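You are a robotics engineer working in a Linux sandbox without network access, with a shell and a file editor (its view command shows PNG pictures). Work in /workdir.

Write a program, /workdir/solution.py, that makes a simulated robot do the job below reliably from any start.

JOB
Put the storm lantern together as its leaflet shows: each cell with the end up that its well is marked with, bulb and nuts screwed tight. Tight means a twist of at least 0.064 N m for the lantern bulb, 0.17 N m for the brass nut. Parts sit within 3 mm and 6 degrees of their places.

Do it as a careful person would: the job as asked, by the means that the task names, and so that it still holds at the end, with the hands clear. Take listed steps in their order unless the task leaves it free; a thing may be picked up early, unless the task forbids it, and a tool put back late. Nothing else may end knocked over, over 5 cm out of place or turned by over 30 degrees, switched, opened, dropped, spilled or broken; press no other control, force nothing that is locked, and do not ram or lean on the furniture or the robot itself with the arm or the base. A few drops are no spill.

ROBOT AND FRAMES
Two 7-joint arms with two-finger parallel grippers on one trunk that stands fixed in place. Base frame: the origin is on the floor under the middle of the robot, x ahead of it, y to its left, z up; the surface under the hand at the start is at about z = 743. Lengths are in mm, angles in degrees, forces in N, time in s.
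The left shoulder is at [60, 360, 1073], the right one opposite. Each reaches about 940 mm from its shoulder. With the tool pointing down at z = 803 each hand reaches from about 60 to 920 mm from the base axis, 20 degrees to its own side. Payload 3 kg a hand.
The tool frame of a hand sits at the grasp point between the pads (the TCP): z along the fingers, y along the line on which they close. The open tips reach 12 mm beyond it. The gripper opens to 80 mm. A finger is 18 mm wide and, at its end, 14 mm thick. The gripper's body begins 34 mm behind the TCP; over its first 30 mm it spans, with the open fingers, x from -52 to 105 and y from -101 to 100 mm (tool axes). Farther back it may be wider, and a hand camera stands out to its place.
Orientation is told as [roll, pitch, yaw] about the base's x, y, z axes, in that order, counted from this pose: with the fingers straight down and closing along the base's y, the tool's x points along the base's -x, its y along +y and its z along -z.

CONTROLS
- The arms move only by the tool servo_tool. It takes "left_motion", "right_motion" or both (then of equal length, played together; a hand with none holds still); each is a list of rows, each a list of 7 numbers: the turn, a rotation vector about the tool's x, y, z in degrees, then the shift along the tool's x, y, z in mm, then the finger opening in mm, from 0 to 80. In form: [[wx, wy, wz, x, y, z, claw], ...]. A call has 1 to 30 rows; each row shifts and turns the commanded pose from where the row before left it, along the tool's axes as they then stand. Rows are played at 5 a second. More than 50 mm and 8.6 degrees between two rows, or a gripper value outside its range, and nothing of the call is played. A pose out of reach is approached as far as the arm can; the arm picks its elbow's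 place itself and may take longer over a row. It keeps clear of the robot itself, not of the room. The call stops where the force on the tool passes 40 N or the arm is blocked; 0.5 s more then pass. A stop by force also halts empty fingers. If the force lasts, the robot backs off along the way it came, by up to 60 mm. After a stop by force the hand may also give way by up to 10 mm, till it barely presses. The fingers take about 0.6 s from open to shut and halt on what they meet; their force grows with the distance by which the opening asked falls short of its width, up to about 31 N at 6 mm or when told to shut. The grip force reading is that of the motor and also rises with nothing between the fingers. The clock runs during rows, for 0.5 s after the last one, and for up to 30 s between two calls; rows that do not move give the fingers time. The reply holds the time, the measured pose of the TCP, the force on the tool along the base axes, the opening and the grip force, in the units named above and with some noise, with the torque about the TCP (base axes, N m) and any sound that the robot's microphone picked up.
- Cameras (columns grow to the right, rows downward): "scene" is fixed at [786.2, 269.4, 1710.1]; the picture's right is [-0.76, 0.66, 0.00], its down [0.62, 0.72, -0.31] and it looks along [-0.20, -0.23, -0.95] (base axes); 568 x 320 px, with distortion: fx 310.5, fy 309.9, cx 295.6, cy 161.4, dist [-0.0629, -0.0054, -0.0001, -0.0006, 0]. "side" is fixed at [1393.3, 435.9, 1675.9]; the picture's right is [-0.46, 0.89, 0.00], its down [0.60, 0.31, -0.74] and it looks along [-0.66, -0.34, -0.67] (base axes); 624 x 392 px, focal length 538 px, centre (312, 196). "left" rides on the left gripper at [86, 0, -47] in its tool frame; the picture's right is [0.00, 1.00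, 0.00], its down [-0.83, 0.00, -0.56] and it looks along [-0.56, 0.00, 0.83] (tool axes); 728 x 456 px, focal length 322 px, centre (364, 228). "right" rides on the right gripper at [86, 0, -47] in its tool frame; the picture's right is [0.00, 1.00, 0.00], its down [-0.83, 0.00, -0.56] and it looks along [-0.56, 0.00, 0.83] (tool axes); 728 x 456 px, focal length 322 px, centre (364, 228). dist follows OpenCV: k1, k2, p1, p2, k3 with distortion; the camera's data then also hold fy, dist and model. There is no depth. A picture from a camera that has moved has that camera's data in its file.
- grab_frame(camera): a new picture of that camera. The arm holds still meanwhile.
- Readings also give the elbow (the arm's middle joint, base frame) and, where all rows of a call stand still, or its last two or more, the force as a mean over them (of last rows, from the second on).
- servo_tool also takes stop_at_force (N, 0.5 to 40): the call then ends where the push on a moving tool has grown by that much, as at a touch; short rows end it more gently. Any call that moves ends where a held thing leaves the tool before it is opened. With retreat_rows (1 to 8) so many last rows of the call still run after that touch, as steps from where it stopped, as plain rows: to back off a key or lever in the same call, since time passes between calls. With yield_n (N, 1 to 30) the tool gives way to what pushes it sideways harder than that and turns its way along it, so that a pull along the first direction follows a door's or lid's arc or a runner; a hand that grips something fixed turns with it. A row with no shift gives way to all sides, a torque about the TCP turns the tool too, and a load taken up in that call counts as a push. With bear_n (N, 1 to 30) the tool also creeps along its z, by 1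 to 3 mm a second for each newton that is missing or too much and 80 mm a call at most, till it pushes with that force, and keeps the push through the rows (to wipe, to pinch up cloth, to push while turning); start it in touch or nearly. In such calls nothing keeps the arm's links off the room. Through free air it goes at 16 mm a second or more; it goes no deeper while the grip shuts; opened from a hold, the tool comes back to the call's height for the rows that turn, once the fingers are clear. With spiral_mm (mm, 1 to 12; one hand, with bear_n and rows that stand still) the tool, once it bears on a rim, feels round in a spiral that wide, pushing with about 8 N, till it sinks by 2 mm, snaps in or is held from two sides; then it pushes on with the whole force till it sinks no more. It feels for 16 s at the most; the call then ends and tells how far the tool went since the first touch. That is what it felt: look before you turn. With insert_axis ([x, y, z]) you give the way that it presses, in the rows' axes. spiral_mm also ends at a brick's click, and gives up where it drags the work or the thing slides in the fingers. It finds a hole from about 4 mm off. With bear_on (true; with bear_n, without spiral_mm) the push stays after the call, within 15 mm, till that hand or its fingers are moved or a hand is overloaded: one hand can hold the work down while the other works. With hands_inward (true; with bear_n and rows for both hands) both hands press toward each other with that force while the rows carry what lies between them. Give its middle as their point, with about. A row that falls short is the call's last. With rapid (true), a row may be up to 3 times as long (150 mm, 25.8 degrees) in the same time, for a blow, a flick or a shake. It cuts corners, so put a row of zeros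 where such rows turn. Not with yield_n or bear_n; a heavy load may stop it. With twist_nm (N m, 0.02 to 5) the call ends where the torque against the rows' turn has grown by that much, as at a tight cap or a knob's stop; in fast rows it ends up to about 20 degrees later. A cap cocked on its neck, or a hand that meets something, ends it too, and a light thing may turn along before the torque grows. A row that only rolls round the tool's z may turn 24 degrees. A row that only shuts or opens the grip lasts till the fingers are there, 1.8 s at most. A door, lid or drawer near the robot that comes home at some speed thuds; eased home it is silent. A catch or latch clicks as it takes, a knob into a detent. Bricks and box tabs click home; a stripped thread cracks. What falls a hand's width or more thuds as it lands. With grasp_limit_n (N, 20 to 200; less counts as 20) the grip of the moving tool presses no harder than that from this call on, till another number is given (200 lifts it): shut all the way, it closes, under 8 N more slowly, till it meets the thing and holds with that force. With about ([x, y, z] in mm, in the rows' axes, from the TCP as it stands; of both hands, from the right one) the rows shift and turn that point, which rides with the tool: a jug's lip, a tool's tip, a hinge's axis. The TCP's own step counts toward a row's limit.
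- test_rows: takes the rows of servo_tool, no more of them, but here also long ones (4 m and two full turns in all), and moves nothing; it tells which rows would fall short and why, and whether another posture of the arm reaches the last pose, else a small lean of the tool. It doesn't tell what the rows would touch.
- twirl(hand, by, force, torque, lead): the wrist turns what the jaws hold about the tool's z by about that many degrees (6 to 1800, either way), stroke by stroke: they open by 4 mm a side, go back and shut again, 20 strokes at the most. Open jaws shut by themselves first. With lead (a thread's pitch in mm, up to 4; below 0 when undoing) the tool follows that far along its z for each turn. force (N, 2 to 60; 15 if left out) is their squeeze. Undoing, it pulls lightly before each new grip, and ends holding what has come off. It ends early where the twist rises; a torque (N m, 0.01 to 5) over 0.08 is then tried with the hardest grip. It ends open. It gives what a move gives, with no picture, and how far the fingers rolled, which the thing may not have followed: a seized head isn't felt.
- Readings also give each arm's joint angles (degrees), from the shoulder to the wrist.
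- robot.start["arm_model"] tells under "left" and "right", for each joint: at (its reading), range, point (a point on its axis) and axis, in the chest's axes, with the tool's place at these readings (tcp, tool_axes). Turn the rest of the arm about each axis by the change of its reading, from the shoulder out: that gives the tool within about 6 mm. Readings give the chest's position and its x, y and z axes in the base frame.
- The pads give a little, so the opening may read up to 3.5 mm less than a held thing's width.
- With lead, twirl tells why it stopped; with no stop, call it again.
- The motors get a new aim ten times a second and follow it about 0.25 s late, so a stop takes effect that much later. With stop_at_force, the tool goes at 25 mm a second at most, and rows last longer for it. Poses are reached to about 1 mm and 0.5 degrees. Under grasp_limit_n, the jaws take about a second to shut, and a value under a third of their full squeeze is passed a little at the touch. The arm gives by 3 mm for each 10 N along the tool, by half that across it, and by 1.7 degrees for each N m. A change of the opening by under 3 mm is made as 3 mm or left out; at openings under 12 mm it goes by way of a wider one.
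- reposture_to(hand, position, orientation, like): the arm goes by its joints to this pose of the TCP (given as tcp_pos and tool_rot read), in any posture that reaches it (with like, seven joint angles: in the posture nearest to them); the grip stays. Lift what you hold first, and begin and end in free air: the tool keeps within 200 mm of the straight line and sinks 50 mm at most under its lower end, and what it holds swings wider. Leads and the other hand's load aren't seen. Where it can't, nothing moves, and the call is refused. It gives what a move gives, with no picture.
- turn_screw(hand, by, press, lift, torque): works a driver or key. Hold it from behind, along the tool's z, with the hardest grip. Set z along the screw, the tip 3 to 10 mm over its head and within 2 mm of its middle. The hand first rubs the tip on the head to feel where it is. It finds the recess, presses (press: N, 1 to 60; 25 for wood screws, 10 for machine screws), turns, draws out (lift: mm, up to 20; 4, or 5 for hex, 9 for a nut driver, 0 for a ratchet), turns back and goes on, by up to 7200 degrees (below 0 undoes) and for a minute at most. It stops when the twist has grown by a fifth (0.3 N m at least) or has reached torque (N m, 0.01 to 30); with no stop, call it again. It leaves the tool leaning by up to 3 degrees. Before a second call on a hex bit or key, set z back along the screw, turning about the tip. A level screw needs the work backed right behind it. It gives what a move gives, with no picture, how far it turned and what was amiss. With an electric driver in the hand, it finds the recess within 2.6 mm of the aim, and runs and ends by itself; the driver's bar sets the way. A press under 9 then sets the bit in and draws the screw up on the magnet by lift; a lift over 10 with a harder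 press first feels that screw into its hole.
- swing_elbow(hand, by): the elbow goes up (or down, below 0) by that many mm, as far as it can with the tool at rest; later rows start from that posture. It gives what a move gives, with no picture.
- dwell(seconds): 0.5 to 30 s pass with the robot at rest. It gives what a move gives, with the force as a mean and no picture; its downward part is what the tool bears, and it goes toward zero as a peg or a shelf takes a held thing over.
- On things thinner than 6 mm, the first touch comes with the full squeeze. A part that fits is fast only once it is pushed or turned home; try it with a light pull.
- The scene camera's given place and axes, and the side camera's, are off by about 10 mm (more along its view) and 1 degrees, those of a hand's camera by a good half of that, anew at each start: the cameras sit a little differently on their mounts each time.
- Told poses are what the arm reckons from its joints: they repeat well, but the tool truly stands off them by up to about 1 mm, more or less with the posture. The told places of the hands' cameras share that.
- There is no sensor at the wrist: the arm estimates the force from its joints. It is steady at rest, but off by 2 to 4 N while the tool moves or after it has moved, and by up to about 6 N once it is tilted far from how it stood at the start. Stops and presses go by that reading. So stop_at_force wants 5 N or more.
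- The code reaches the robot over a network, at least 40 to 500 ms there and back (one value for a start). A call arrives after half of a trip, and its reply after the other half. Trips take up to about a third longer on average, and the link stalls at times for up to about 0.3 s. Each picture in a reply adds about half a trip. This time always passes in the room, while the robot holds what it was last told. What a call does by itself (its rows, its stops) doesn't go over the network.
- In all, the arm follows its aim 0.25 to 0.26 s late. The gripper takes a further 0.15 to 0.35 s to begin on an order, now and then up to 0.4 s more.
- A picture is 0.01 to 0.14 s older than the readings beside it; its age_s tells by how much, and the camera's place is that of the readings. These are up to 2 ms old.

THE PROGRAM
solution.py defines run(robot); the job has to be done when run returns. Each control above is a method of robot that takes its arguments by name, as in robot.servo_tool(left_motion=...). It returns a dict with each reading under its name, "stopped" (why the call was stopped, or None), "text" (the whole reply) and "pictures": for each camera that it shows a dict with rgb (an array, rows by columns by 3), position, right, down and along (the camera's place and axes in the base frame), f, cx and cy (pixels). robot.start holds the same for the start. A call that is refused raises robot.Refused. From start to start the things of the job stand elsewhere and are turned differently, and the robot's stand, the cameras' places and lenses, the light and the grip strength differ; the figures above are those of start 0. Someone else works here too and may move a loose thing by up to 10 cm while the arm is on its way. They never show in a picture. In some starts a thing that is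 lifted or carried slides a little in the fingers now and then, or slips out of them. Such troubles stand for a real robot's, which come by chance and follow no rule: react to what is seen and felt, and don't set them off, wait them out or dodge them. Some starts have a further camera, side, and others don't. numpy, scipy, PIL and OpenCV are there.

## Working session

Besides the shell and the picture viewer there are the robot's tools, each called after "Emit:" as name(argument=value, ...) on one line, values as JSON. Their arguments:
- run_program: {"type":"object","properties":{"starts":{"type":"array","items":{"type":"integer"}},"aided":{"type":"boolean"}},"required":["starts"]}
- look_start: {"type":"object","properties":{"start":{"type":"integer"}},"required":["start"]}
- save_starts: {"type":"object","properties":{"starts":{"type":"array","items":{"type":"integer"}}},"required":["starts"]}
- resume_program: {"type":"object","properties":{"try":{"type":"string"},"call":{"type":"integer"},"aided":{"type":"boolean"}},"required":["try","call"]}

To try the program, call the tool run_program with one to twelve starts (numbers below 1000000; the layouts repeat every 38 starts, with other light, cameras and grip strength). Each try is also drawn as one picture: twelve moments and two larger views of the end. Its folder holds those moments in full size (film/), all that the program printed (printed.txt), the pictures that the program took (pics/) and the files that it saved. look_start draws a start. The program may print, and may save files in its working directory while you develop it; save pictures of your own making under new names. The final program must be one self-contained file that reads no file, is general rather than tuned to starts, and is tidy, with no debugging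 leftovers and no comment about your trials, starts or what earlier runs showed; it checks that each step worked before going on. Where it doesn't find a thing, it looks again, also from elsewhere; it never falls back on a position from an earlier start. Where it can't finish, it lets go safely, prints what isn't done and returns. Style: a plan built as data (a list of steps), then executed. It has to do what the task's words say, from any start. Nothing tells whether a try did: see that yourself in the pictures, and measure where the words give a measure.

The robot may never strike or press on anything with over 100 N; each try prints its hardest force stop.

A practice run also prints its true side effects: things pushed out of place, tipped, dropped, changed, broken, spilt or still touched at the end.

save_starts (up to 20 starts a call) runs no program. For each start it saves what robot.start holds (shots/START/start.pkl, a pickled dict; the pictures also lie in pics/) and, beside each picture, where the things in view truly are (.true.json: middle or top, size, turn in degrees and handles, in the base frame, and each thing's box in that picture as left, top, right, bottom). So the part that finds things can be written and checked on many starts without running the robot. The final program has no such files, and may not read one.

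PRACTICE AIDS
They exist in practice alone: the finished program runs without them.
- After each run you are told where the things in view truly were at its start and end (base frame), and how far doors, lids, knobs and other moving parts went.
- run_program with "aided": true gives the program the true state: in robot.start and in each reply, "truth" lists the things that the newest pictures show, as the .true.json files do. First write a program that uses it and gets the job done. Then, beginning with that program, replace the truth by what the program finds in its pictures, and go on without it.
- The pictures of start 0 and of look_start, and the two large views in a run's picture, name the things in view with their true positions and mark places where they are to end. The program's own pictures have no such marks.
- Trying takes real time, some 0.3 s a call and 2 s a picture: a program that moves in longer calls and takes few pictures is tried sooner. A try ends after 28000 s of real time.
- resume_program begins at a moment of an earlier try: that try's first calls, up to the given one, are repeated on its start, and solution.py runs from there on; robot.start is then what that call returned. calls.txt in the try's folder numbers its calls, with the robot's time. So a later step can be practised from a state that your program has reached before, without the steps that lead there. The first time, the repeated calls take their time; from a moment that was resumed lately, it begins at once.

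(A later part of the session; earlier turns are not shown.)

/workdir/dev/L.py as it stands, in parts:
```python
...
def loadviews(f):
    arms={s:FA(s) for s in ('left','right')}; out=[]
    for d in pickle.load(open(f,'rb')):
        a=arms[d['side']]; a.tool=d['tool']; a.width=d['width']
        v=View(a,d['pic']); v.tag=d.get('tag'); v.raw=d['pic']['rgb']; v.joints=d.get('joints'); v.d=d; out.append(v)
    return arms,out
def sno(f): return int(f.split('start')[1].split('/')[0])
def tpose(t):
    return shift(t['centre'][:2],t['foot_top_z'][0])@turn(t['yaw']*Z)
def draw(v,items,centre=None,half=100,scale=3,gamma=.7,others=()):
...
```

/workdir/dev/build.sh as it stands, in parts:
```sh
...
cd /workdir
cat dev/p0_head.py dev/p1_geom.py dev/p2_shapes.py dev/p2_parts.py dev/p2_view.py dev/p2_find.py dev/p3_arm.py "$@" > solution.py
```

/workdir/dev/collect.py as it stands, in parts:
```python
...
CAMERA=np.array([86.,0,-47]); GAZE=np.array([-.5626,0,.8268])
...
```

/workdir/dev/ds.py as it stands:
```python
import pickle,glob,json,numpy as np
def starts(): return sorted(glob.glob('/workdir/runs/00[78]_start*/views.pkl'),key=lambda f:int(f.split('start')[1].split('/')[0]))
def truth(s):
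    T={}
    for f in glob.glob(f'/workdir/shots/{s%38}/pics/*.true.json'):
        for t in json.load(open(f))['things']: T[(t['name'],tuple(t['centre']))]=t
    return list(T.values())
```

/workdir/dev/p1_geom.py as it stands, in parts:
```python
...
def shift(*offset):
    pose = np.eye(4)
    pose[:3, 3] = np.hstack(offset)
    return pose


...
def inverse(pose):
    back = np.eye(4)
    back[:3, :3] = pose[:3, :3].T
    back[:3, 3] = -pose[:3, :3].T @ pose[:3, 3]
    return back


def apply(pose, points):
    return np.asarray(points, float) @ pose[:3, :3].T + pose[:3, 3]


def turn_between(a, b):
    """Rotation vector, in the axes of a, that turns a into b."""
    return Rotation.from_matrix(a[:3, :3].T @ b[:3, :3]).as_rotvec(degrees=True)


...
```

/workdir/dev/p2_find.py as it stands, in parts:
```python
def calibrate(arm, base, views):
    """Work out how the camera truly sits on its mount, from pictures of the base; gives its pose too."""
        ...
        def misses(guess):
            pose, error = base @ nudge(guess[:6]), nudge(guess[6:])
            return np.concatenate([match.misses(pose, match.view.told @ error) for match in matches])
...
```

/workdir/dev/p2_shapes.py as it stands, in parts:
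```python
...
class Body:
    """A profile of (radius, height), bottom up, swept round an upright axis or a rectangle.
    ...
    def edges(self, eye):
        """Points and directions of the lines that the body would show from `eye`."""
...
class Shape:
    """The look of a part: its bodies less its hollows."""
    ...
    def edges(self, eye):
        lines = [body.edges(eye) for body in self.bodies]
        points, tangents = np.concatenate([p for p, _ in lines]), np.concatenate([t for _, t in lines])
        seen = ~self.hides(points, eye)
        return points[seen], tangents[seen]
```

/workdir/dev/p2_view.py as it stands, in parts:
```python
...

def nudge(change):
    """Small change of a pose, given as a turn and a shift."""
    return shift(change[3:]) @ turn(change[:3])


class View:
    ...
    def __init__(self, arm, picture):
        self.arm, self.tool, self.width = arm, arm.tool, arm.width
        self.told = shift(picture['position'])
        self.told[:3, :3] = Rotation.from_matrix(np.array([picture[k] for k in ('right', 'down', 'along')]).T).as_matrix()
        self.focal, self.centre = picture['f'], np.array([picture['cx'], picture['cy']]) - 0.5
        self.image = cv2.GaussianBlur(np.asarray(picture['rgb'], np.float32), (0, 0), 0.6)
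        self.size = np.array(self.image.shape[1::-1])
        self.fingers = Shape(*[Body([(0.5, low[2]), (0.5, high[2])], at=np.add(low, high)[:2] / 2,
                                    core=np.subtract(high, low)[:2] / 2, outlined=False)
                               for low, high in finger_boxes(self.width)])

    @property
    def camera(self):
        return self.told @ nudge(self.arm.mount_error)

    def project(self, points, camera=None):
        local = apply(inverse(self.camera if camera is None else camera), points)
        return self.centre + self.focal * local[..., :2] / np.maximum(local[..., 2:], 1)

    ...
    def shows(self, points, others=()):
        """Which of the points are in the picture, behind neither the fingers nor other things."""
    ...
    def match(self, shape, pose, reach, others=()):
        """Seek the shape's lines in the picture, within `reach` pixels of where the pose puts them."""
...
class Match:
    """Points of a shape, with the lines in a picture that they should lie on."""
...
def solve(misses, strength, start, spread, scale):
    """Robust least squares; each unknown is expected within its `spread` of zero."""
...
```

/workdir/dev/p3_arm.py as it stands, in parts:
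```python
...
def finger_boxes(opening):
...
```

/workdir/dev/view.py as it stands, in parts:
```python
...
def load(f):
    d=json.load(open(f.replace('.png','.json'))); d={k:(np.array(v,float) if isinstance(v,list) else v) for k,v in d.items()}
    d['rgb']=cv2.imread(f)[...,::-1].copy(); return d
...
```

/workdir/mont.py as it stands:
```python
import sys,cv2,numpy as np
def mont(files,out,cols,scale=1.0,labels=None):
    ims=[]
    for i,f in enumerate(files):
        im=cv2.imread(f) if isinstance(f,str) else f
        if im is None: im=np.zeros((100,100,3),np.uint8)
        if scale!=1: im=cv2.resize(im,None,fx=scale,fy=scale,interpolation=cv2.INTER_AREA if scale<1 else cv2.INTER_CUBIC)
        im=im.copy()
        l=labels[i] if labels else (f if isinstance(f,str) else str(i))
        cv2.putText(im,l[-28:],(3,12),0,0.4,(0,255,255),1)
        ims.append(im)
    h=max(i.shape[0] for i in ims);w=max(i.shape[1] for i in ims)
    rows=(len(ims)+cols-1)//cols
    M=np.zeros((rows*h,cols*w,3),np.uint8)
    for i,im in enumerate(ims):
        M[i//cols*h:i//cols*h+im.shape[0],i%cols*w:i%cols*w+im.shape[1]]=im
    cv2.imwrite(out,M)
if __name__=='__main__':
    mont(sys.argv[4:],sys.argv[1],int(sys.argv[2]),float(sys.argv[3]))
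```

View /workdir/pics/m.png

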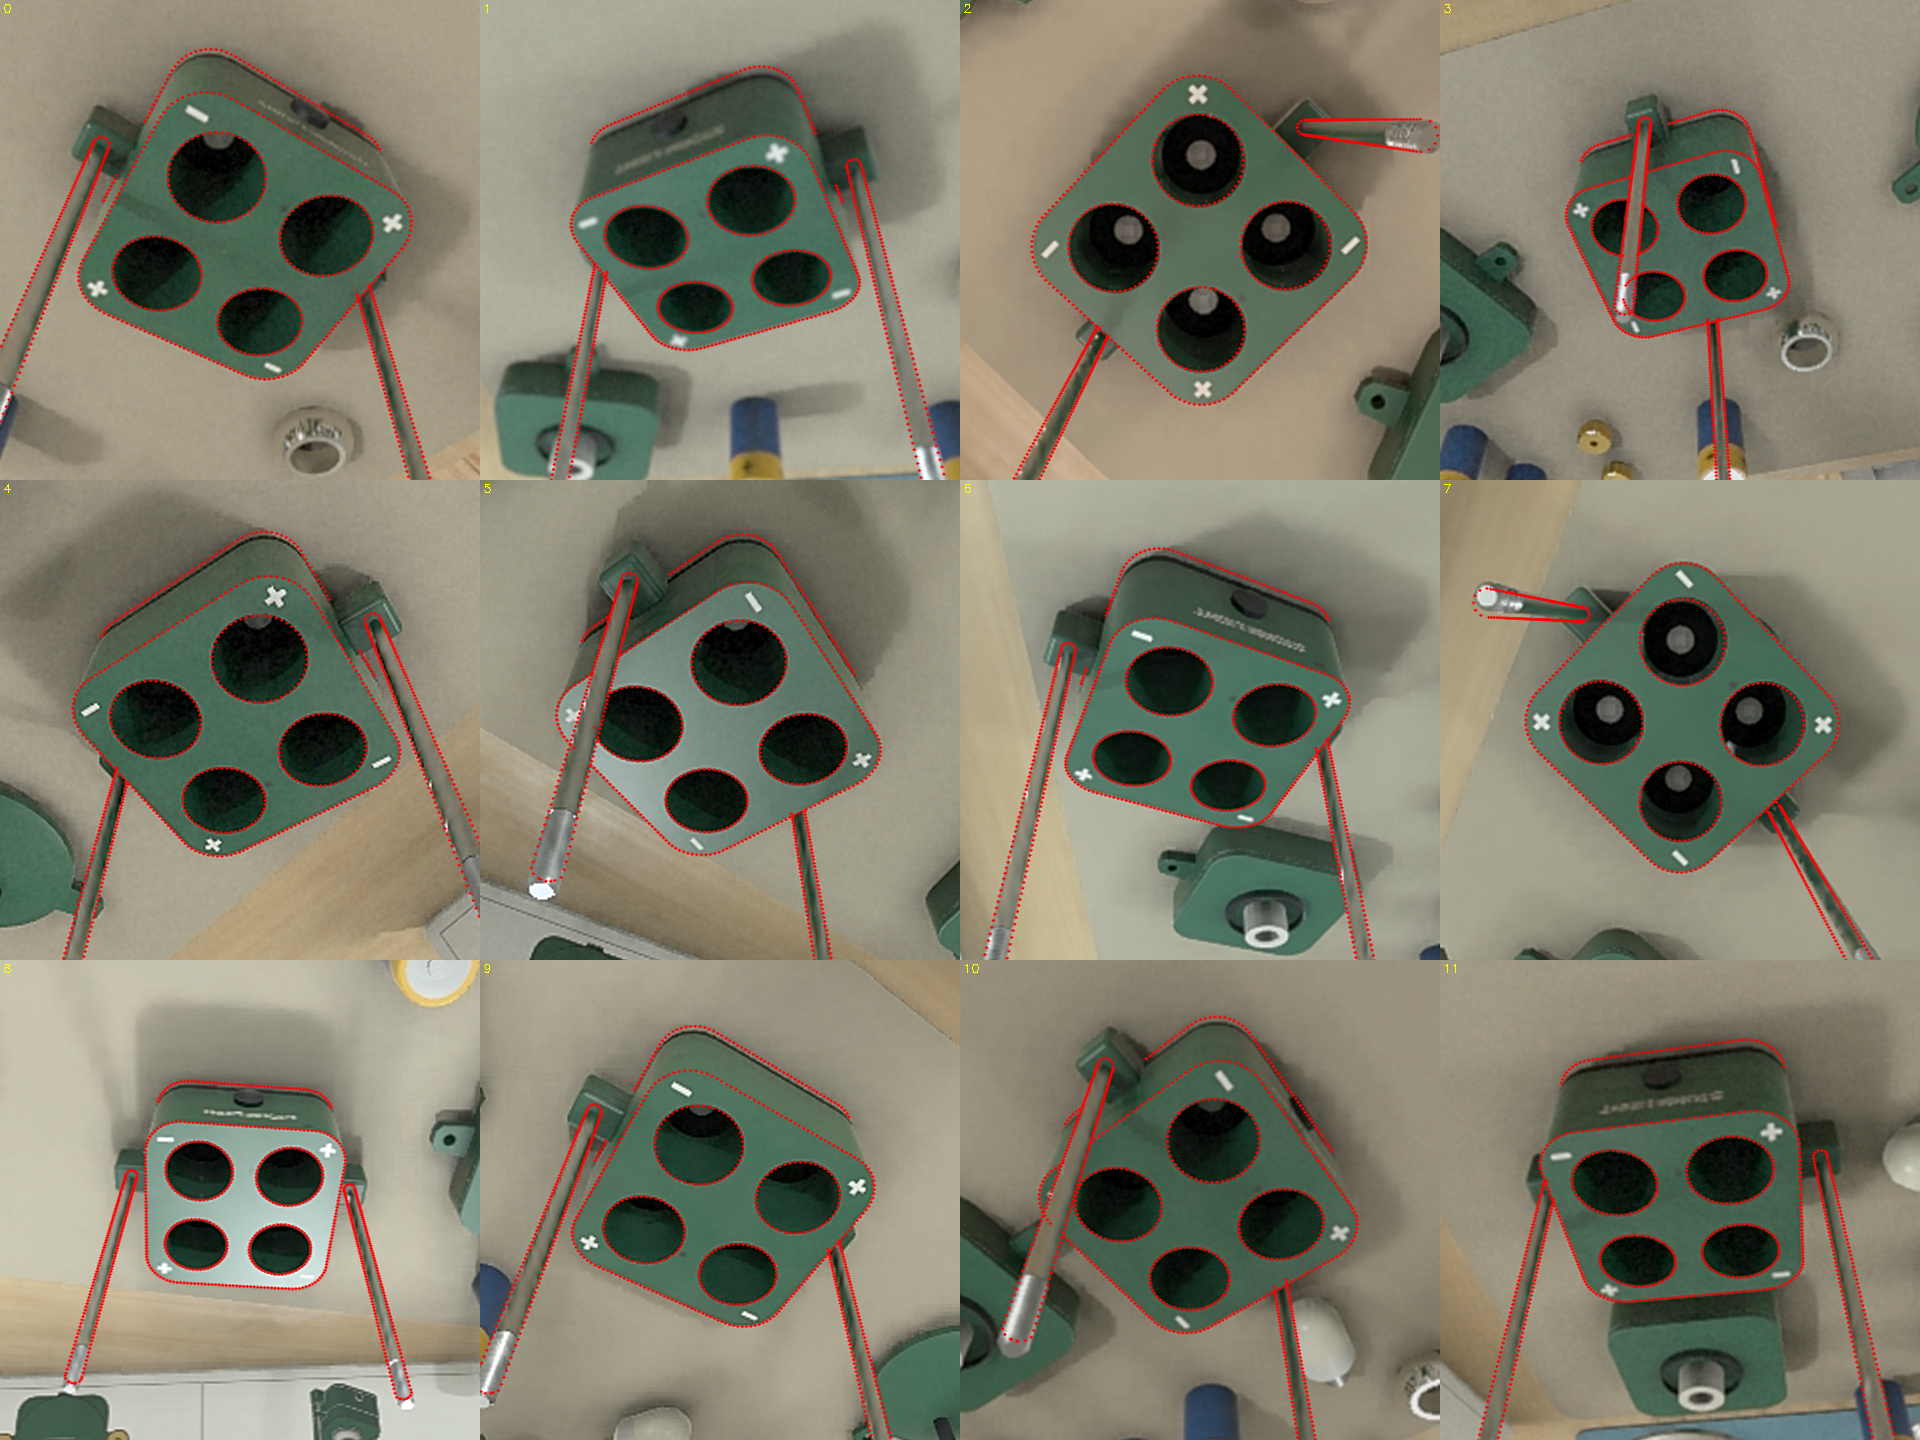

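```bash
cd /workdir; cat > dev/dims.py <<'E'
from scipy.spatial import cKDTree
def alledges(shape,eye): return np.concatenate([b.edges(eye)[0] for b in shape.bodies])
def refine_dims(make,P,groups,pose_spread,cam=False,reaches=(3,2,2),dspread=2.0,fixed=()):
    """groups: list of dict(pose,views,others); P: dict of dims"""
    P=dict(P); names=[k for k in P if k not in fixed]; n=len(names)
    for reach in reaches:
        S=make(**P); Sk=[make(**{**P,k:P[k]+0.04}) for k in names]
        H=np.eye(n)/dspread**2; g=np.zeros(n); keep=[]; allr=[]
        for G in groups:
            R=[];W=[];Jd=[];Jp=[]
            for v in G['views']:
                m=v.match(S,G['pose'],reach,G.get('others',()))
                if len(m.points)<5: continue
                r=m.misses(G['pose']); eye=apply(inverse(G['pose']),v.camera[:3,3]); cols=[]
                for s in Sk:
                    E=alledges(s,eye); d,i=cKDTree(E).query(m.points)
                    q=np.where((d<0.2)[:,None],E[i],m.points)
                    cols.append((Match(v,q,m.normals,m.pixels,None).misses(G['pose'])-r)/0.04)
                Jd.append(np.array(cols).T)
                c=[(m.misses(G['pose']@nudge(0.01*e))-r)/0.01 for e in np.eye(6)]
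                if cam: c+=[(m.misses(G['pose'],v.told@nudge(v.arm.mount_error+0.01*e))-r)/0.01 for e in np.eye(6)]
                Jp.append(np.array(c).T); R.append(r); W.append(m.strength/(1+(r/(reach/2.5))**2)**2)
            if not R: continue
            R,W,Jd,Jp=map(np.concatenate,(R,W,Jd,Jp)); allr.append(R[W>.2])
            sp=np.maximum(np.r_[G.get('spread',pose_spread),[1,1,1,6,6,10] if cam else []],1e-3)
            x0=np.r_[turn_between(G['prior'],G['pose']),(inverse(G['prior'])@G['pose'])[:3,3]] if 'prior' in G else np.zeros(6)
            if cam: x0=np.r_[x0,G['views'][0].arm.mount_error]
            A=(Jp.T*W)@Jp+np.diag(1/sp**2); B=(Jp.T*W)@Jd; a=(Jp.T*W)@R+x0/sp**2; Ai=np.linalg.inv(A)
            H+=(Jd.T*W)@Jd-B.T@Ai@B; g+=(Jd.T*W)@R-B.T@Ai@a; keep.append((G,Ai,B,a))
        d=-np.linalg.solve(H,g)
        for k,x in zip(names,d): P[k]+=x
        for G,Ai,B,a in keep:
            x=-Ai@(a+B@d); G['pose']=G['pose']@nudge(x[:6])
            if cam: G['views'][0].arm.mount_error=G['views'][0].arm.mount_error+x[6:]
        sd=np.sqrt(np.diag(np.linalg.inv(H)))
    print('med %.3f'%np.median(np.abs(np.concatenate(allr))),' '.join(f'{k}={P[k]:.2f}({s:.2f})' for k,s in zip(names,sd)))
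    return P
E
cat > /tmp/t1.py <<'E'
exec(open('/workdir/dev/L.py').read()); exec(open('/workdir/dev/dims.py').read())
def make(r,core,deck,wr,wx,wy,rr,rx,tr,tz,top,topr,foot):
    return Shape(
    Body([(r, foot), (r, deck)], sharp=[1], core=(core, core)),
    *[Body([(wr, 8), (wr, deck)], sharp=[1], at=np.multiply(c, (wx,wy)), hollow=True) for c in CORNERS],
    *[Body([(rr, 22), (rr, 150),(tr,151), (tr, tz), (topr, top)], sharp=[4],at=(x, 0)) for x in (rx, -rx)],
    *[Body([(1, 0), (1, 20)], at=(x, 0), core=(9, 8), outlined=False) for x in (60, -60)])
P=dict(r=18,core=32,deck=48,wr=16.9,wx=23,wy=23,rr=3,rx=62,tr=3,tz=171,top=172,topr=2,foot=0)
BASE=make(**P)
MOUNT=shift(85.7,0,-47)
for mode in ('told','tool'):
  G=[]
  for f in starts():
    arms,V=loadviews(f); b=[t for t in truth(sno(f)) if t['name']=='lantern base'][0]
    for s,a in arms.items():
        vs=[v for v in V if v.arm is a and v.tag=='cal']
        diff=np.mean([v.told[:3,3]-apply(v.tool,[85.7,0,-47]) for v in vs],0)
        if mode=='tool':
            for v in vs: v.told[:3,3]=apply(v.tool,[85.7,0,-47])
        p,m,w=calibrate(a,tpose(b),vs)
        if abs(turn_between(tpose(b),p)[2])>1: continue
        G.append(dict(pose=p,views=vs,prior=tpose(b),diff=diff,s=sno(f)))
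  Q=refine_dims(make,P,G,[.05,.05,10,20,20,1],cam=True,reaches=(3,2,2,2),fixed=('foot',))
  E=np.array([g['pose'][:3,3]-g['prior'][:3,3] for g in G]); D=np.array([g['diff'] for g in G])
  print(mode,'mean',E.mean(0),'std',E.std(0),'slope',[np.polyfit(D[:,k],E[:,k],1)[0].round(2) for k in range(3)])
  print(np.c_[[g['s'] for g in G],E,D,[g['views'][0].arm.mount_error for g in G]])
E
time python /tmp/t1.py
```

```text
med 0.161 r=18.27(0.05) core=31.59(0.05) deck=46.73(0.05) wr=16.95(0.01) wx=23.01(0.02) wy=23.01(0.02) rr=2.78(0.01) rx=62.07(0.04) tr=2.94(0.01) tz=169.20(0.14) top=170.76(0.11) topr=2.01(0.01)
told mean [-0.23 -0.13  0.97] std [0.98 0.94 0.72] slope [np.float64(1.17), np.float64(1.17), np.float64(0.24)]
[[  0.     1.39  -0.57   1.65   1.13  -0.89   0.82  -0.25  -0.4   -0.09  -4.16   4.51  12.13]
 [  0.     0.79   0.34   0.79   0.32   0.32   0.27   0.07  -0.52  -0.03   0.22  -1.05  -3.49]
 [  1.     1.     0.49   1.09   0.3    0.09   0.21   0.53   0.04   0.05  -1.39  -3.7    1.22]
 [  2.    -1.21   0.56   1.54  -1.02   0.71   0.64  -0.35   0.16   0.5    3.45   0.76   6.67]
 [  2.     0.3   -0.04   1.22  -0.14  -0.28   0.08  -0.52  -0.06   0.23  -3.19  -5.96   3.84]
 [  4.    -1.81  -0.74   1.48  -1.21  -0.82   0.71  -0.12  -0.19  -0.09  -2.9   -3.14  -7.54]
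 [  5.    -0.85   0.83  -0.01  -1.01   0.78   0.73   0.04  -0.05   0.01   2.05   0.11  -0.27]
 [  5.     0.76  -1.03   1.41  -0.36  -0.27   0.08   0.64  -0.09  -0.41  -1.46  -1.61 -12.49]
 [  7.     1.11  -1.73   0.93   1.25  -0.2    0.92  -0.12   0.36  -0.32  -2.53  -0.18  -1.81]
 [  7.    -0.49   0.55   0.91  -0.05   0.63   0.11  -0.25   0.02  -0.75   2.61  -5.16  -2.76]
 [  9.    -0.02  -1.81   1.11  -0.59  -1.3    0.75   0.47  -0.1    0.06  -2.77  -0.39   7.42]
 [  9.     0.41   0.7    0.47   0.37  -0.07   0.11  -0.     0.22   0.04  -4.14  -7.97  12.92]
 [ 12.    -1.22  -0.64   2.76  -1.09  -0.78   0.83   0.05  -0.19   0.27   1.86   0.85  -0.86]
 [ 12.     0.21   0.45   0.97   0.24  -0.3    0.02   0.4   -0.16  -0.33  -0.79  -3.71   5.01]
 [ 16.    -0.43   1.27   0.93  -0.58   0.72   0.7   -0.55  -0.01   0.25   2.21   1.72 -10.37]
 [ 16.    -0.04  -0.35   0.99  -0.32  -0.17   0.29  -0.55  -0.5    0.06   1.22   4.93   0.9 ]
 [ 23.     1.03   1.28   0.4    0.88   0.4    0.66  -0.98  -0.44   0.61   2.07  -4.55  -3.88]
 [ 23.     0.68  -0.7    2.59  -0.16   0.25   0.15  -0.37  -0.17   0.33  -0.22  -0.46  -8.7 ]
 [ 25.    -0.52   0.23   1.45  -1.08   0.68   0.8    0.17   0.14   0.03  -3.66  -1.46  -0.63]
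 [ 25.    -0.24  -0.88   0.68  -0.05  -0.2    0.14   0.37  -0.1   -0.01  -5.19  -5.94  -0.59]
 [ 27.    -1.99  -0.02   0.69  -1.36   0.45  -0.01  -0.23  -0.64   0.23   1.46   8.43  -5.77]
 [ 27.    -0.56  -0.68   1.3   -0.05  -0.27   0.25  -0.17  -0.14  -0.2   -0.15  -1.26  -4.96]
 [ 31.    -2.28   1.6   -0.15  -0.64   1.31   0.78   0.31  -0.05   0.14  -1.04  -6.01  -0.15]
 [ 31.    -1.03   0.39   0.5   -0.59  -0.29  -0.19  -0.01  -0.04  -0.23   2.18  -2.14  -3.07]
 [ 34.    -0.9   -1.83  -0.28  -0.92  -0.48   0.62   0.47   0.73  -0.83   0.01  -4.69   3.36]
 [ 34.     0.04  -1.03  -0.09   0.12  -0.23   0.05   0.13   0.6    0.14   4.42   1.38  -5.72]]
med 0.174 r=18.31(0.05) core=31.62(0.05) deck=46.82(0.05) wr=16.97(0.01) wx=23.04(0.02) wy=23.04(0.02) rr=2.78(0.01) rx=62.14(0.04) tr=2.94(0.01) tz=169.39(0.14) top=170.98(0.11) topr=2.01(0.02)
tool mean [-0.04 -0.08  0.8 ] std [0.58 0.6  0.85] slope [np.float64(0.18), np.float64(0.11), np.float64(-0.27)]
[[  0.     0.22   0.39   0.55   1.13  -0.89   0.82  -0.21  -0.29  -0.22  -4.67   4.43  11.91]
 [  0.     0.5    0.05   0.75   0.32   0.32   0.27   0.06  -0.63   0.12   0.83  -0.94  -4.15]
 [  1.    -0.32   0.07   3.17   0.49  -0.76   0.57   0.83   1.39  -1.01  -2.06  -3.96   2.21]
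 [  1.     0.7    0.4    1.11   0.3    0.09   0.21   0.54   0.05   0.06  -1.37  -3.48   0.67]
 [  2.    -0.31  -0.2    0.74  -1.02   0.71   0.64  -0.38   0.13   0.57   3.41   0.48   6.33]
 [  2.     0.5    0.22   1.41  -0.14  -0.28   0.08  -0.5    0.     0.19  -3.57  -5.63   3.33]
 [  4.    -0.58   0.14   0.35  -1.21  -0.82   0.71  -0.12  -0.06  -0.22  -3.53  -3.42  -7.77]
 [  5.     0.16  -0.03   0.67  -1.01   0.78   0.73   0.05   0.07  -0.11   1.49   1.    -1.81]
 [  5.     1.2   -0.67   2.18  -0.36  -0.27   0.08   0.56  -0.23  -0.21  -0.68  -1.54 -13.58]
 [  7.    -0.24  -1.62   0.18   1.25  -0.2    0.92  -0.16   0.37  -0.32  -2.77  -0.27  -2.44]
 [  7.    -0.61  -0.03   0.58  -0.05   0.63   0.11  -0.31   0.05  -0.8    2.57  -5.8   -3.17]
 [  9.     0.16  -0.4    1.62  -0.59  -1.3    0.75   0.59  -0.12   0.15  -2.92   1.14   5.87]
 [  9.    -0.01   0.73   0.08   0.37  -0.07   0.11  -0.04   0.34  -0.15  -4.78  -8.35  12.77]
 [ 12.    -0.09   0.23   1.24  -1.09  -0.78   0.83   0.13  -0.17   0.21   1.97   0.96  -0.67]
 [ 12.    -0.03   0.72   0.53   0.24  -0.3    0.02   0.4   -0.16  -0.4   -0.72  -3.87   4.91]
 [ 16.     0.21   0.56   0.57  -0.58   0.72   0.7   -0.53   0.08   0.12   1.78   2.01 -11.13]
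 [ 16.     0.34  -0.16   0.8   -0.32  -0.17   0.29  -0.58  -0.78   0.47   2.54   4.89   0.42]
 [ 23.     0.06   0.93  -0.51   0.88   0.4    0.66  -0.91  -0.58   0.8    2.74  -4.35  -4.09]
 [ 23.     0.9   -0.87   2.87  -0.16   0.25   0.15  -0.44  -0.23   0.41  -0.09  -0.55  -9.33]
 [ 25.     0.54  -0.48   0.65  -1.08   0.68   0.8    0.16   0.01   0.2   -3.17  -1.45  -1.05]
 [ 25.    -0.21  -0.65   0.38  -0.05  -0.2    0.14   0.37  -0.08  -0.02  -5.16  -5.96  -0.87]
 [ 27.    -0.97   0.05  -0.28  -1.36   0.45  -0.01  -0.29  -0.57   0.12   1.22   6.58  -6.  ]
 [ 27.    -0.5   -0.34   0.97  -0.05  -0.27   0.25  -0.22  -0.21  -0.12   0.23  -1.51  -5.2 ]
 [ 31.    -1.67   0.16   0.08  -0.64   1.31   0.78   0.29  -0.15   0.37  -0.61  -5.44  -1.5 ]
 [ 31.    -0.56   0.6    0.5   -0.59  -0.29  -0.19   0.17   0.06  -0.27   1.67  -1.42  -3.88]
 [ 34.    -0.32  -1.11  -0.29  -0.92  -0.48   0.62   0.54   0.51  -0.6    1.17  -4.09   2.01]
 [ 34.    -0.09  -0.88   0.6    0.12  -0.23   0.05   0.17   0.54   0.22   4.6    2.01  -6.76]]
real	0m55.681s
user	0m55.247s
sys	0m0.596s
```

```bash
cd /workdir; python - <<'E'
import re
s=open('dev/p2_view.py').read()
s=s.replace('''        self.told = shift(picture['position'])
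''','''        self.told = shift(apply(arm.tool, CAMERA))
''')
s=s.replace('''        self.fingers = Shape(*[Body([(0.5, low[2]), (0.5, high[2])], at=np.add(low, high)[:2] / 2,
                                    core=np.subtract(high, low)[:2] / 2, outlined=False)
                               for low, high in finger_boxes(self.width)])
''','''        self.fingers = Shape(*[Body([(0.5, low[2]), (0.5, high[2])], at=np.add(low, high)[:2] / 2,
                                    core=np.subtract(high, low)[:2] / 2, outlined=False)
                               for low, high in finger_boxes(self.width)])
''')
s=s.replace('''def nudge(change):''','''CAMERA = np.array([85.7, 0.0, -47.0])


def nudge(change):''')
open('dev/p2_view.py','w').write(s)
E
cat > dev/p2_parts.py <<'E'

ROD_X, ROD_TOP, WELL_XY, DECK = 62.0, 172.0, 23.0, 48.0
CORNERS = ((1, 1), (-1, 1), (-1, -1), (1, -1))
BASE = Shape(
    Body([(18.3, 1), (18.3, DECK)], sharp=[1], core=(31.6, 31.6)),
    *[Body([(16.95, 8), (16.95, DECK)], sharp=[1], at=np.multiply(c, WELL_XY), hollow=True) for c in CORNERS],
    *[Body([(2.8, 23), (2.8, 150), (2.95, 151), (2.95, 170.4), (2, ROD_TOP)], sharp=[4], at=(x, 0)) for x in (ROD_X, -ROD_X)],
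    *[Body([(1, 0), (1, 20)], at=(x, 0), core=(9, 8), outlined=False) for x in (60, -60)])
E
python - <<'E'
exec(open('/workdir/dev/L.py').read())
C={}
for f in starts():
    arms,V=loadviews(f); b=[t for t in truth(sno(f)) if t['name']=='lantern base'][0]
    for s,a in arms.items():
        vs=[v for v in V if v.arm is a and v.tag=='cal']
        if (sno(f),s)==(1,'left'): a.mount_error=np.array([0,.6,-.4,3,-9,15.])
        p,m,w=calibrate(a,tpose(b),vs)
        C[sno(f),s]=(a.mount_error,p); print(sno(f),s[0],p[:3,3]-tpose(b)[:3,3],a.mount_error,'%.2f'%np.median(np.abs(m[w>.3])))
pickle.dump(C,open('dev/cal.pkl','wb'))
E
cat >> dev/L.py <<'E'
def calviews(f):
    arms,V=loadviews(f); C=pickle.load(open('/workdir/dev/cal.pkl','rb'))
    for s,a in arms.items(): a.mount_error,a.base=C[sno(f),s]
    return arms,V
E
python - <<'E'
exec(open('/workdir/dev/L.py').read())
best={}
for f in starts():
    arms,V=calviews(f)
    for t in truth(sno(f)):
        n=t['name']
        for v in V:
            c=np.array([t['centre']],float); u=v.project(c)[0]; d=np.linalg.norm(c-v.camera[:3,3])
            r=max(t['size'])*.55*322/d
            if v.shows(c)[0] and r<u[0]<728-r and r<u[1]<400-r:
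                sharp=cv2.Laplacian(v.raw,cv2.CV_32F).std()
                best.setdefault(n,[]).append((apply(inverse(v.camera),c)[0,2],sno(f),v,c[0],r))
for names,out in ((('battery lid','lantern hood'),'pics/m.png'),(('lantern cell','reflector cone','lantern globe','lantern bulb','brass nut'),'pics/m2.png')):
    ims=[];lab=[]
    for n in names:
        L=sorted(best[n],key=lambda x:x[0]); seen=set(); k=0
        for d,s,v,c,r in L:
            if s in seen: continue
            seen.add(s); half=int(r*1.5)+4; ims.append(cv2.resize(draw(v,[],c,half,320/(2*half)*(1.5 if len(names)==2 else 1)),(480,480) if len(names)==2 else (320,320))); lab.append(f'{s} {d:.0f}'); k+=1
            if k==6: break
    mont(ims,out,4 if len(names)==2 else 6,1,lab)
E
```

```text
0 l [ 0.22  0.39 -0.65] [-0.19 -0.3  -0.22 -4.62  4.52 12.27] 0.14
0 r [ 0.49  0.05 -0.36] [ 0.09 -0.64  0.13  0.84 -0.8  -3.87] 0.33
1 l [-0.07 -0.65  0.18] [-0.14  0.5  -0.34  3.88 -9.73 15.73] 0.15
1 r [ 0.72  0.39 -0.04] [ 0.56  0.06  0.05 -1.4  -3.4   0.98] 0.16
2 l [-0.32 -0.19 -0.42] [-0.36  0.15  0.56  3.33  0.58  6.69] 0.17
2 r [0.5  0.24 0.28] [-0.49 -0.01  0.2  -3.53 -5.56  3.62] 0.16
4 l [-0.61  0.15 -0.68] [-0.09 -0.08 -0.23 -3.44 -3.19 -7.53] 0.18
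4 r [-0.4  -0.28 -0.45] [-0.13 -0.68 -1.91 -7.18  2.02 -0.17] 0.30
5 l [ 0.15 -0.02 -0.31] [ 0.08  0.08 -0.13  1.47  1.22 -1.61] 0.18
5 r [ 1.24 -0.7   1.09] [  0.56  -0.25  -0.21  -0.58  -1.47 -13.27] 0.15
7 l [-0.25 -1.65 -0.86] [-0.14  0.37 -0.35 -2.8  -0.12 -2.17] 0.19
7 r [-0.62 -0.04 -0.56] [-0.28  0.06 -0.81  2.53 -5.66 -2.86] 0.21
9 l [ 0.16 -0.34  0.6 ] [ 0.57 -0.15  0.21 -2.72  1.14  6.15] 0.21
9 r [-0.02  0.75 -0.99] [-0.01  0.32 -0.11 -4.7  -8.17 13.03] 0.19
12 l [-0.09  0.23  0.18] [ 0.16 -0.17  0.23  2.01  1.18 -0.4 ] 0.18
12 r [-0.01  0.72 -0.62] [ 0.42 -0.16 -0.39 -0.73 -3.8   5.22] 0.17
16 l [ 0.26  0.6  -0.6 ] [ -0.5    0.08   0.14   1.78   2.17 -10.77] 0.29
16 r [ 0.34 -0.19 -0.36] [-0.56 -0.77  0.47  2.53  4.96  0.71] 0.19
23 l [ 0.05  0.93 -1.55] [-0.88 -0.58  0.79  2.73 -4.15 -3.87] 0.24
23 r [ 0.97 -1.01  1.79] [-0.43 -0.22  0.35 -0.15 -0.48 -8.97] 0.28
25 l [ 0.59 -0.47 -0.44] [ 0.18  0.01  0.23 -3.11 -1.3  -0.75] 0.18
25 r [-0.21 -0.68 -0.74] [ 0.4  -0.09 -0.03 -5.13 -5.82 -0.59] 0.22
27 l [-1.02  0.01 -1.44] [-0.29 -0.57  0.1   1.24  6.6  -5.63] 0.22
27 r [-0.51 -0.37 -0.21] [-0.19 -0.21 -0.13  0.23 -1.36 -4.82] 0.15
31 l [-1.73  0.13 -0.89] [ 0.31 -0.15  0.35 -0.57 -5.23 -1.25] 0.26
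31 r [-0.63  0.64 -0.56] [ 0.15  0.08 -0.25  1.59 -1.46 -3.48] 0.34
34 l [-0.34 -1.14 -1.44] [ 0.56  0.5  -0.65  1.17 -3.98  2.35] 0.17
34 r [-0.11 -0.9  -0.3 ] [ 0.2   0.54  0.21  4.64  2.31 -6.64] 0.16Traceback (most recent call last):
  File "<stdin>", line 9, in <module>
KeyError: 'size'
```

View /workdir/pics/m.png

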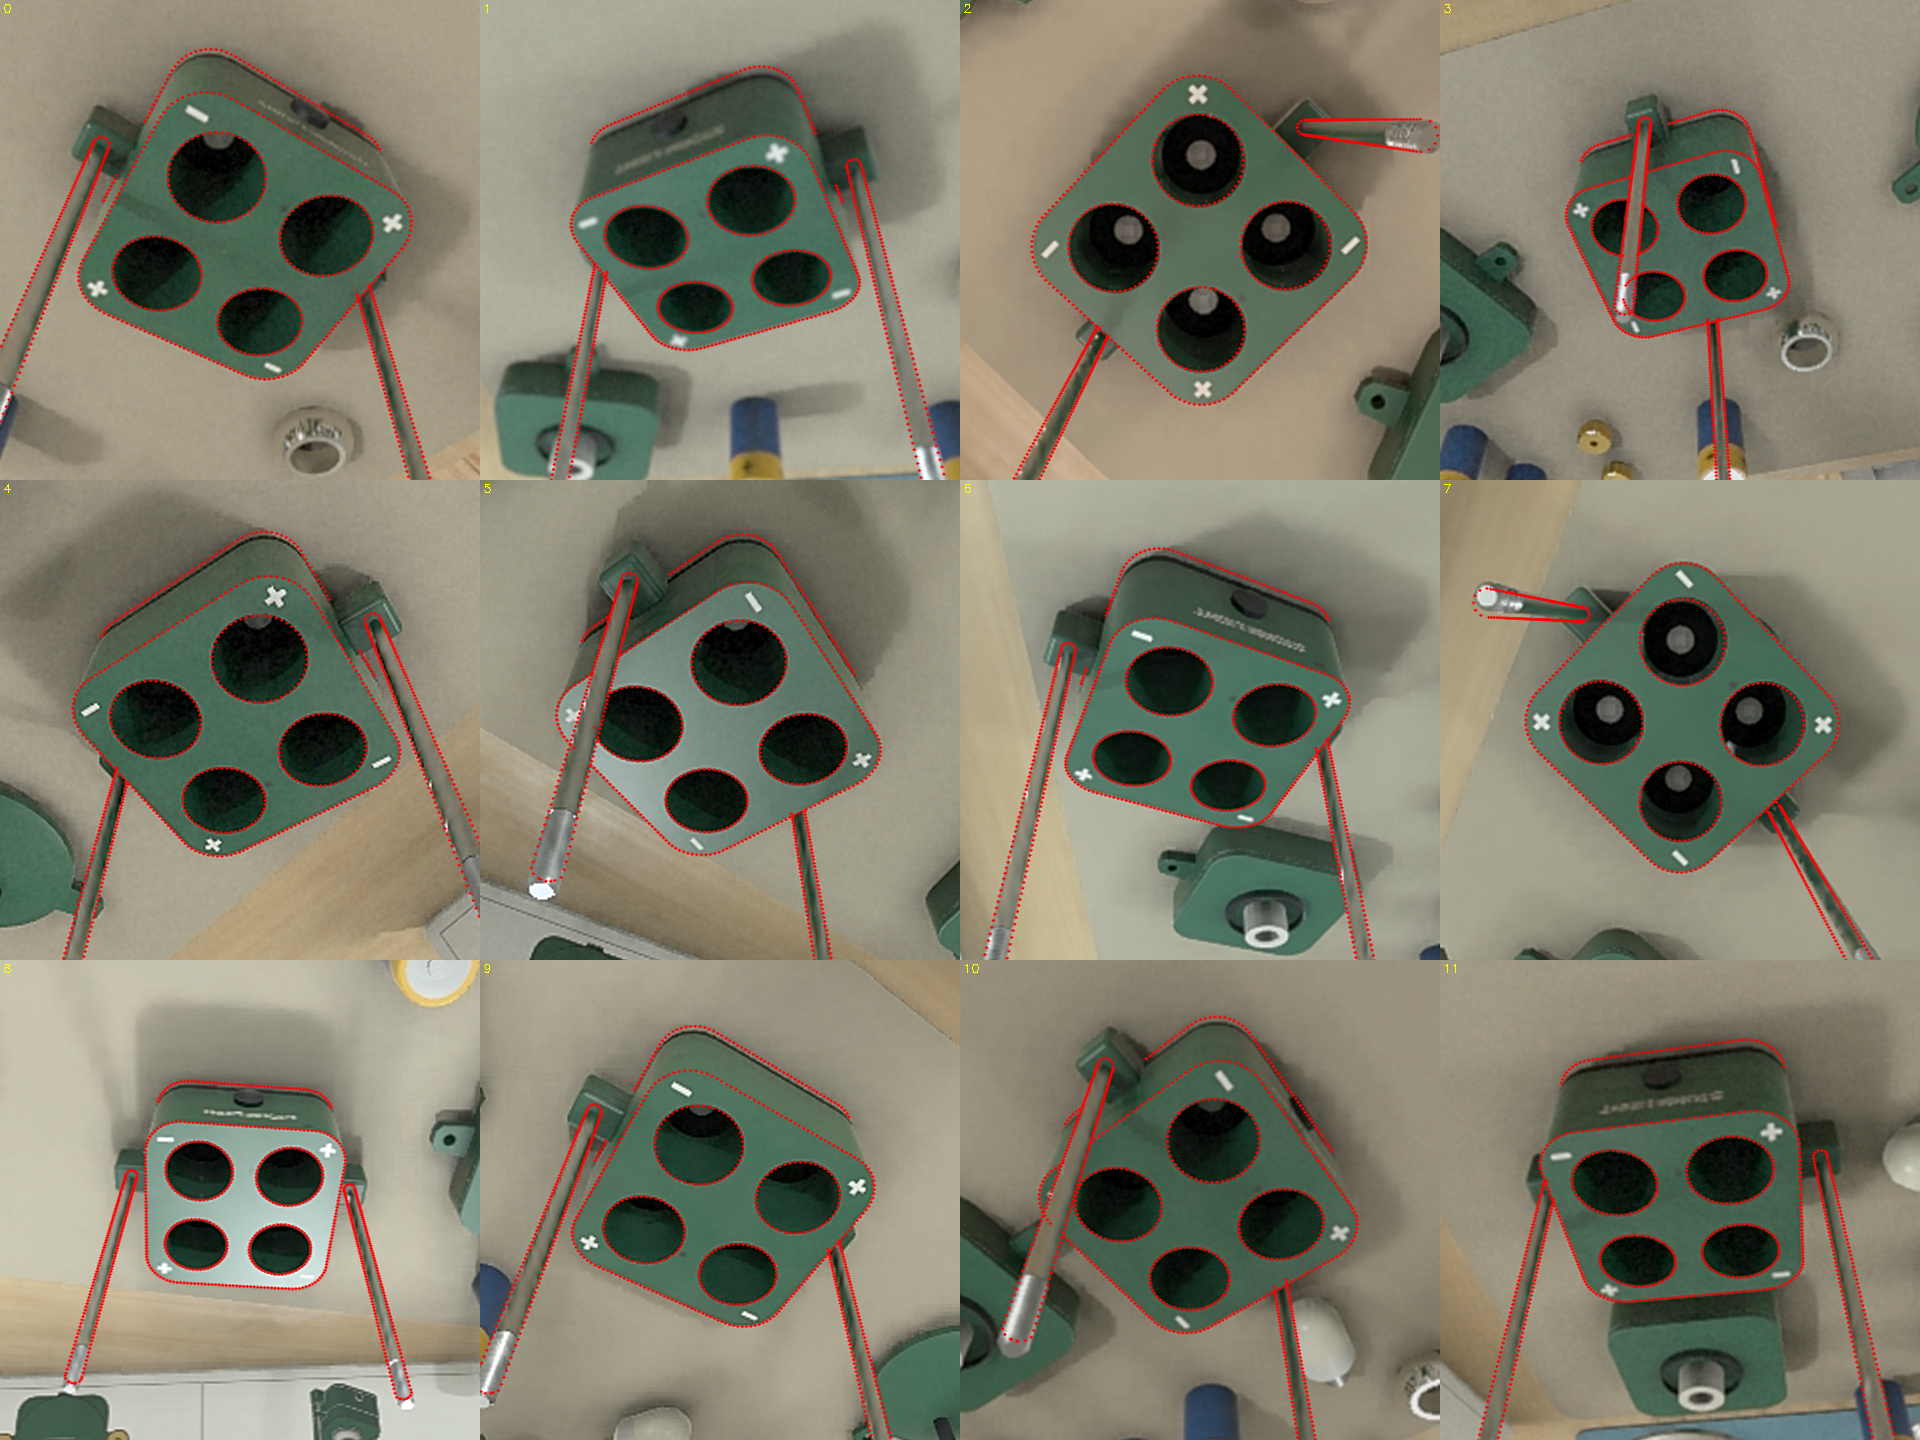

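View /workdir/pics/m2.png

```text
The path /workdir/pics/m2.png does not exist. Please provide a valid path.
```

```bash
cd /workdir; cat > /tmp/t2.py <<'E'
exec(open('/workdir/dev/L.py').read())
best={}
for f in starts():
    arms,V=calviews(f)
    for t in truth(sno(f)):
        n=t['name']
        if 'size' not in t: continue
        for v in V:
            c=np.array([t['centre']],float); u=v.project(c)[0]; d=np.linalg.norm(c-v.camera[:3,3])
            r=max(t['size'])*.5*322/d
            if v.shows(c)[0] and r<u[0]<728-r and r<u[1]<400-r:
                best.setdefault(n,[]).append((apply(inverse(v.camera),c)[0,2],sno(f),v,c[0],r))
for names,out in ((('battery lid','lantern hood'),'pics/m.png'),(('lantern cell','reflector cone','lantern globe','lantern bulb','brass nut'),'pics/m2.png')):
    ims=[];lab=[]
    for n in names:
        L=sorted(best[n],key=lambda x:x[0]); seen=set(); k=0
        for d,s,v,c,r in L:
            if s in seen: continue
            seen.add(s); half=int(r*1.3)+4; S=400 if len(names)==2 else 270
            ims.append(cv2.resize(draw(v,[],c,half,S/(2*half)),(S,S))); lab.append(f'{s} {d:.0f}'); k+=1
            if k==(4 if len(names)==2 else 6): break
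    mont(ims,out,4 if len(names)==2 else 6,1,lab)
E
python /tmp/t2.py
```

```text
(no output)
```

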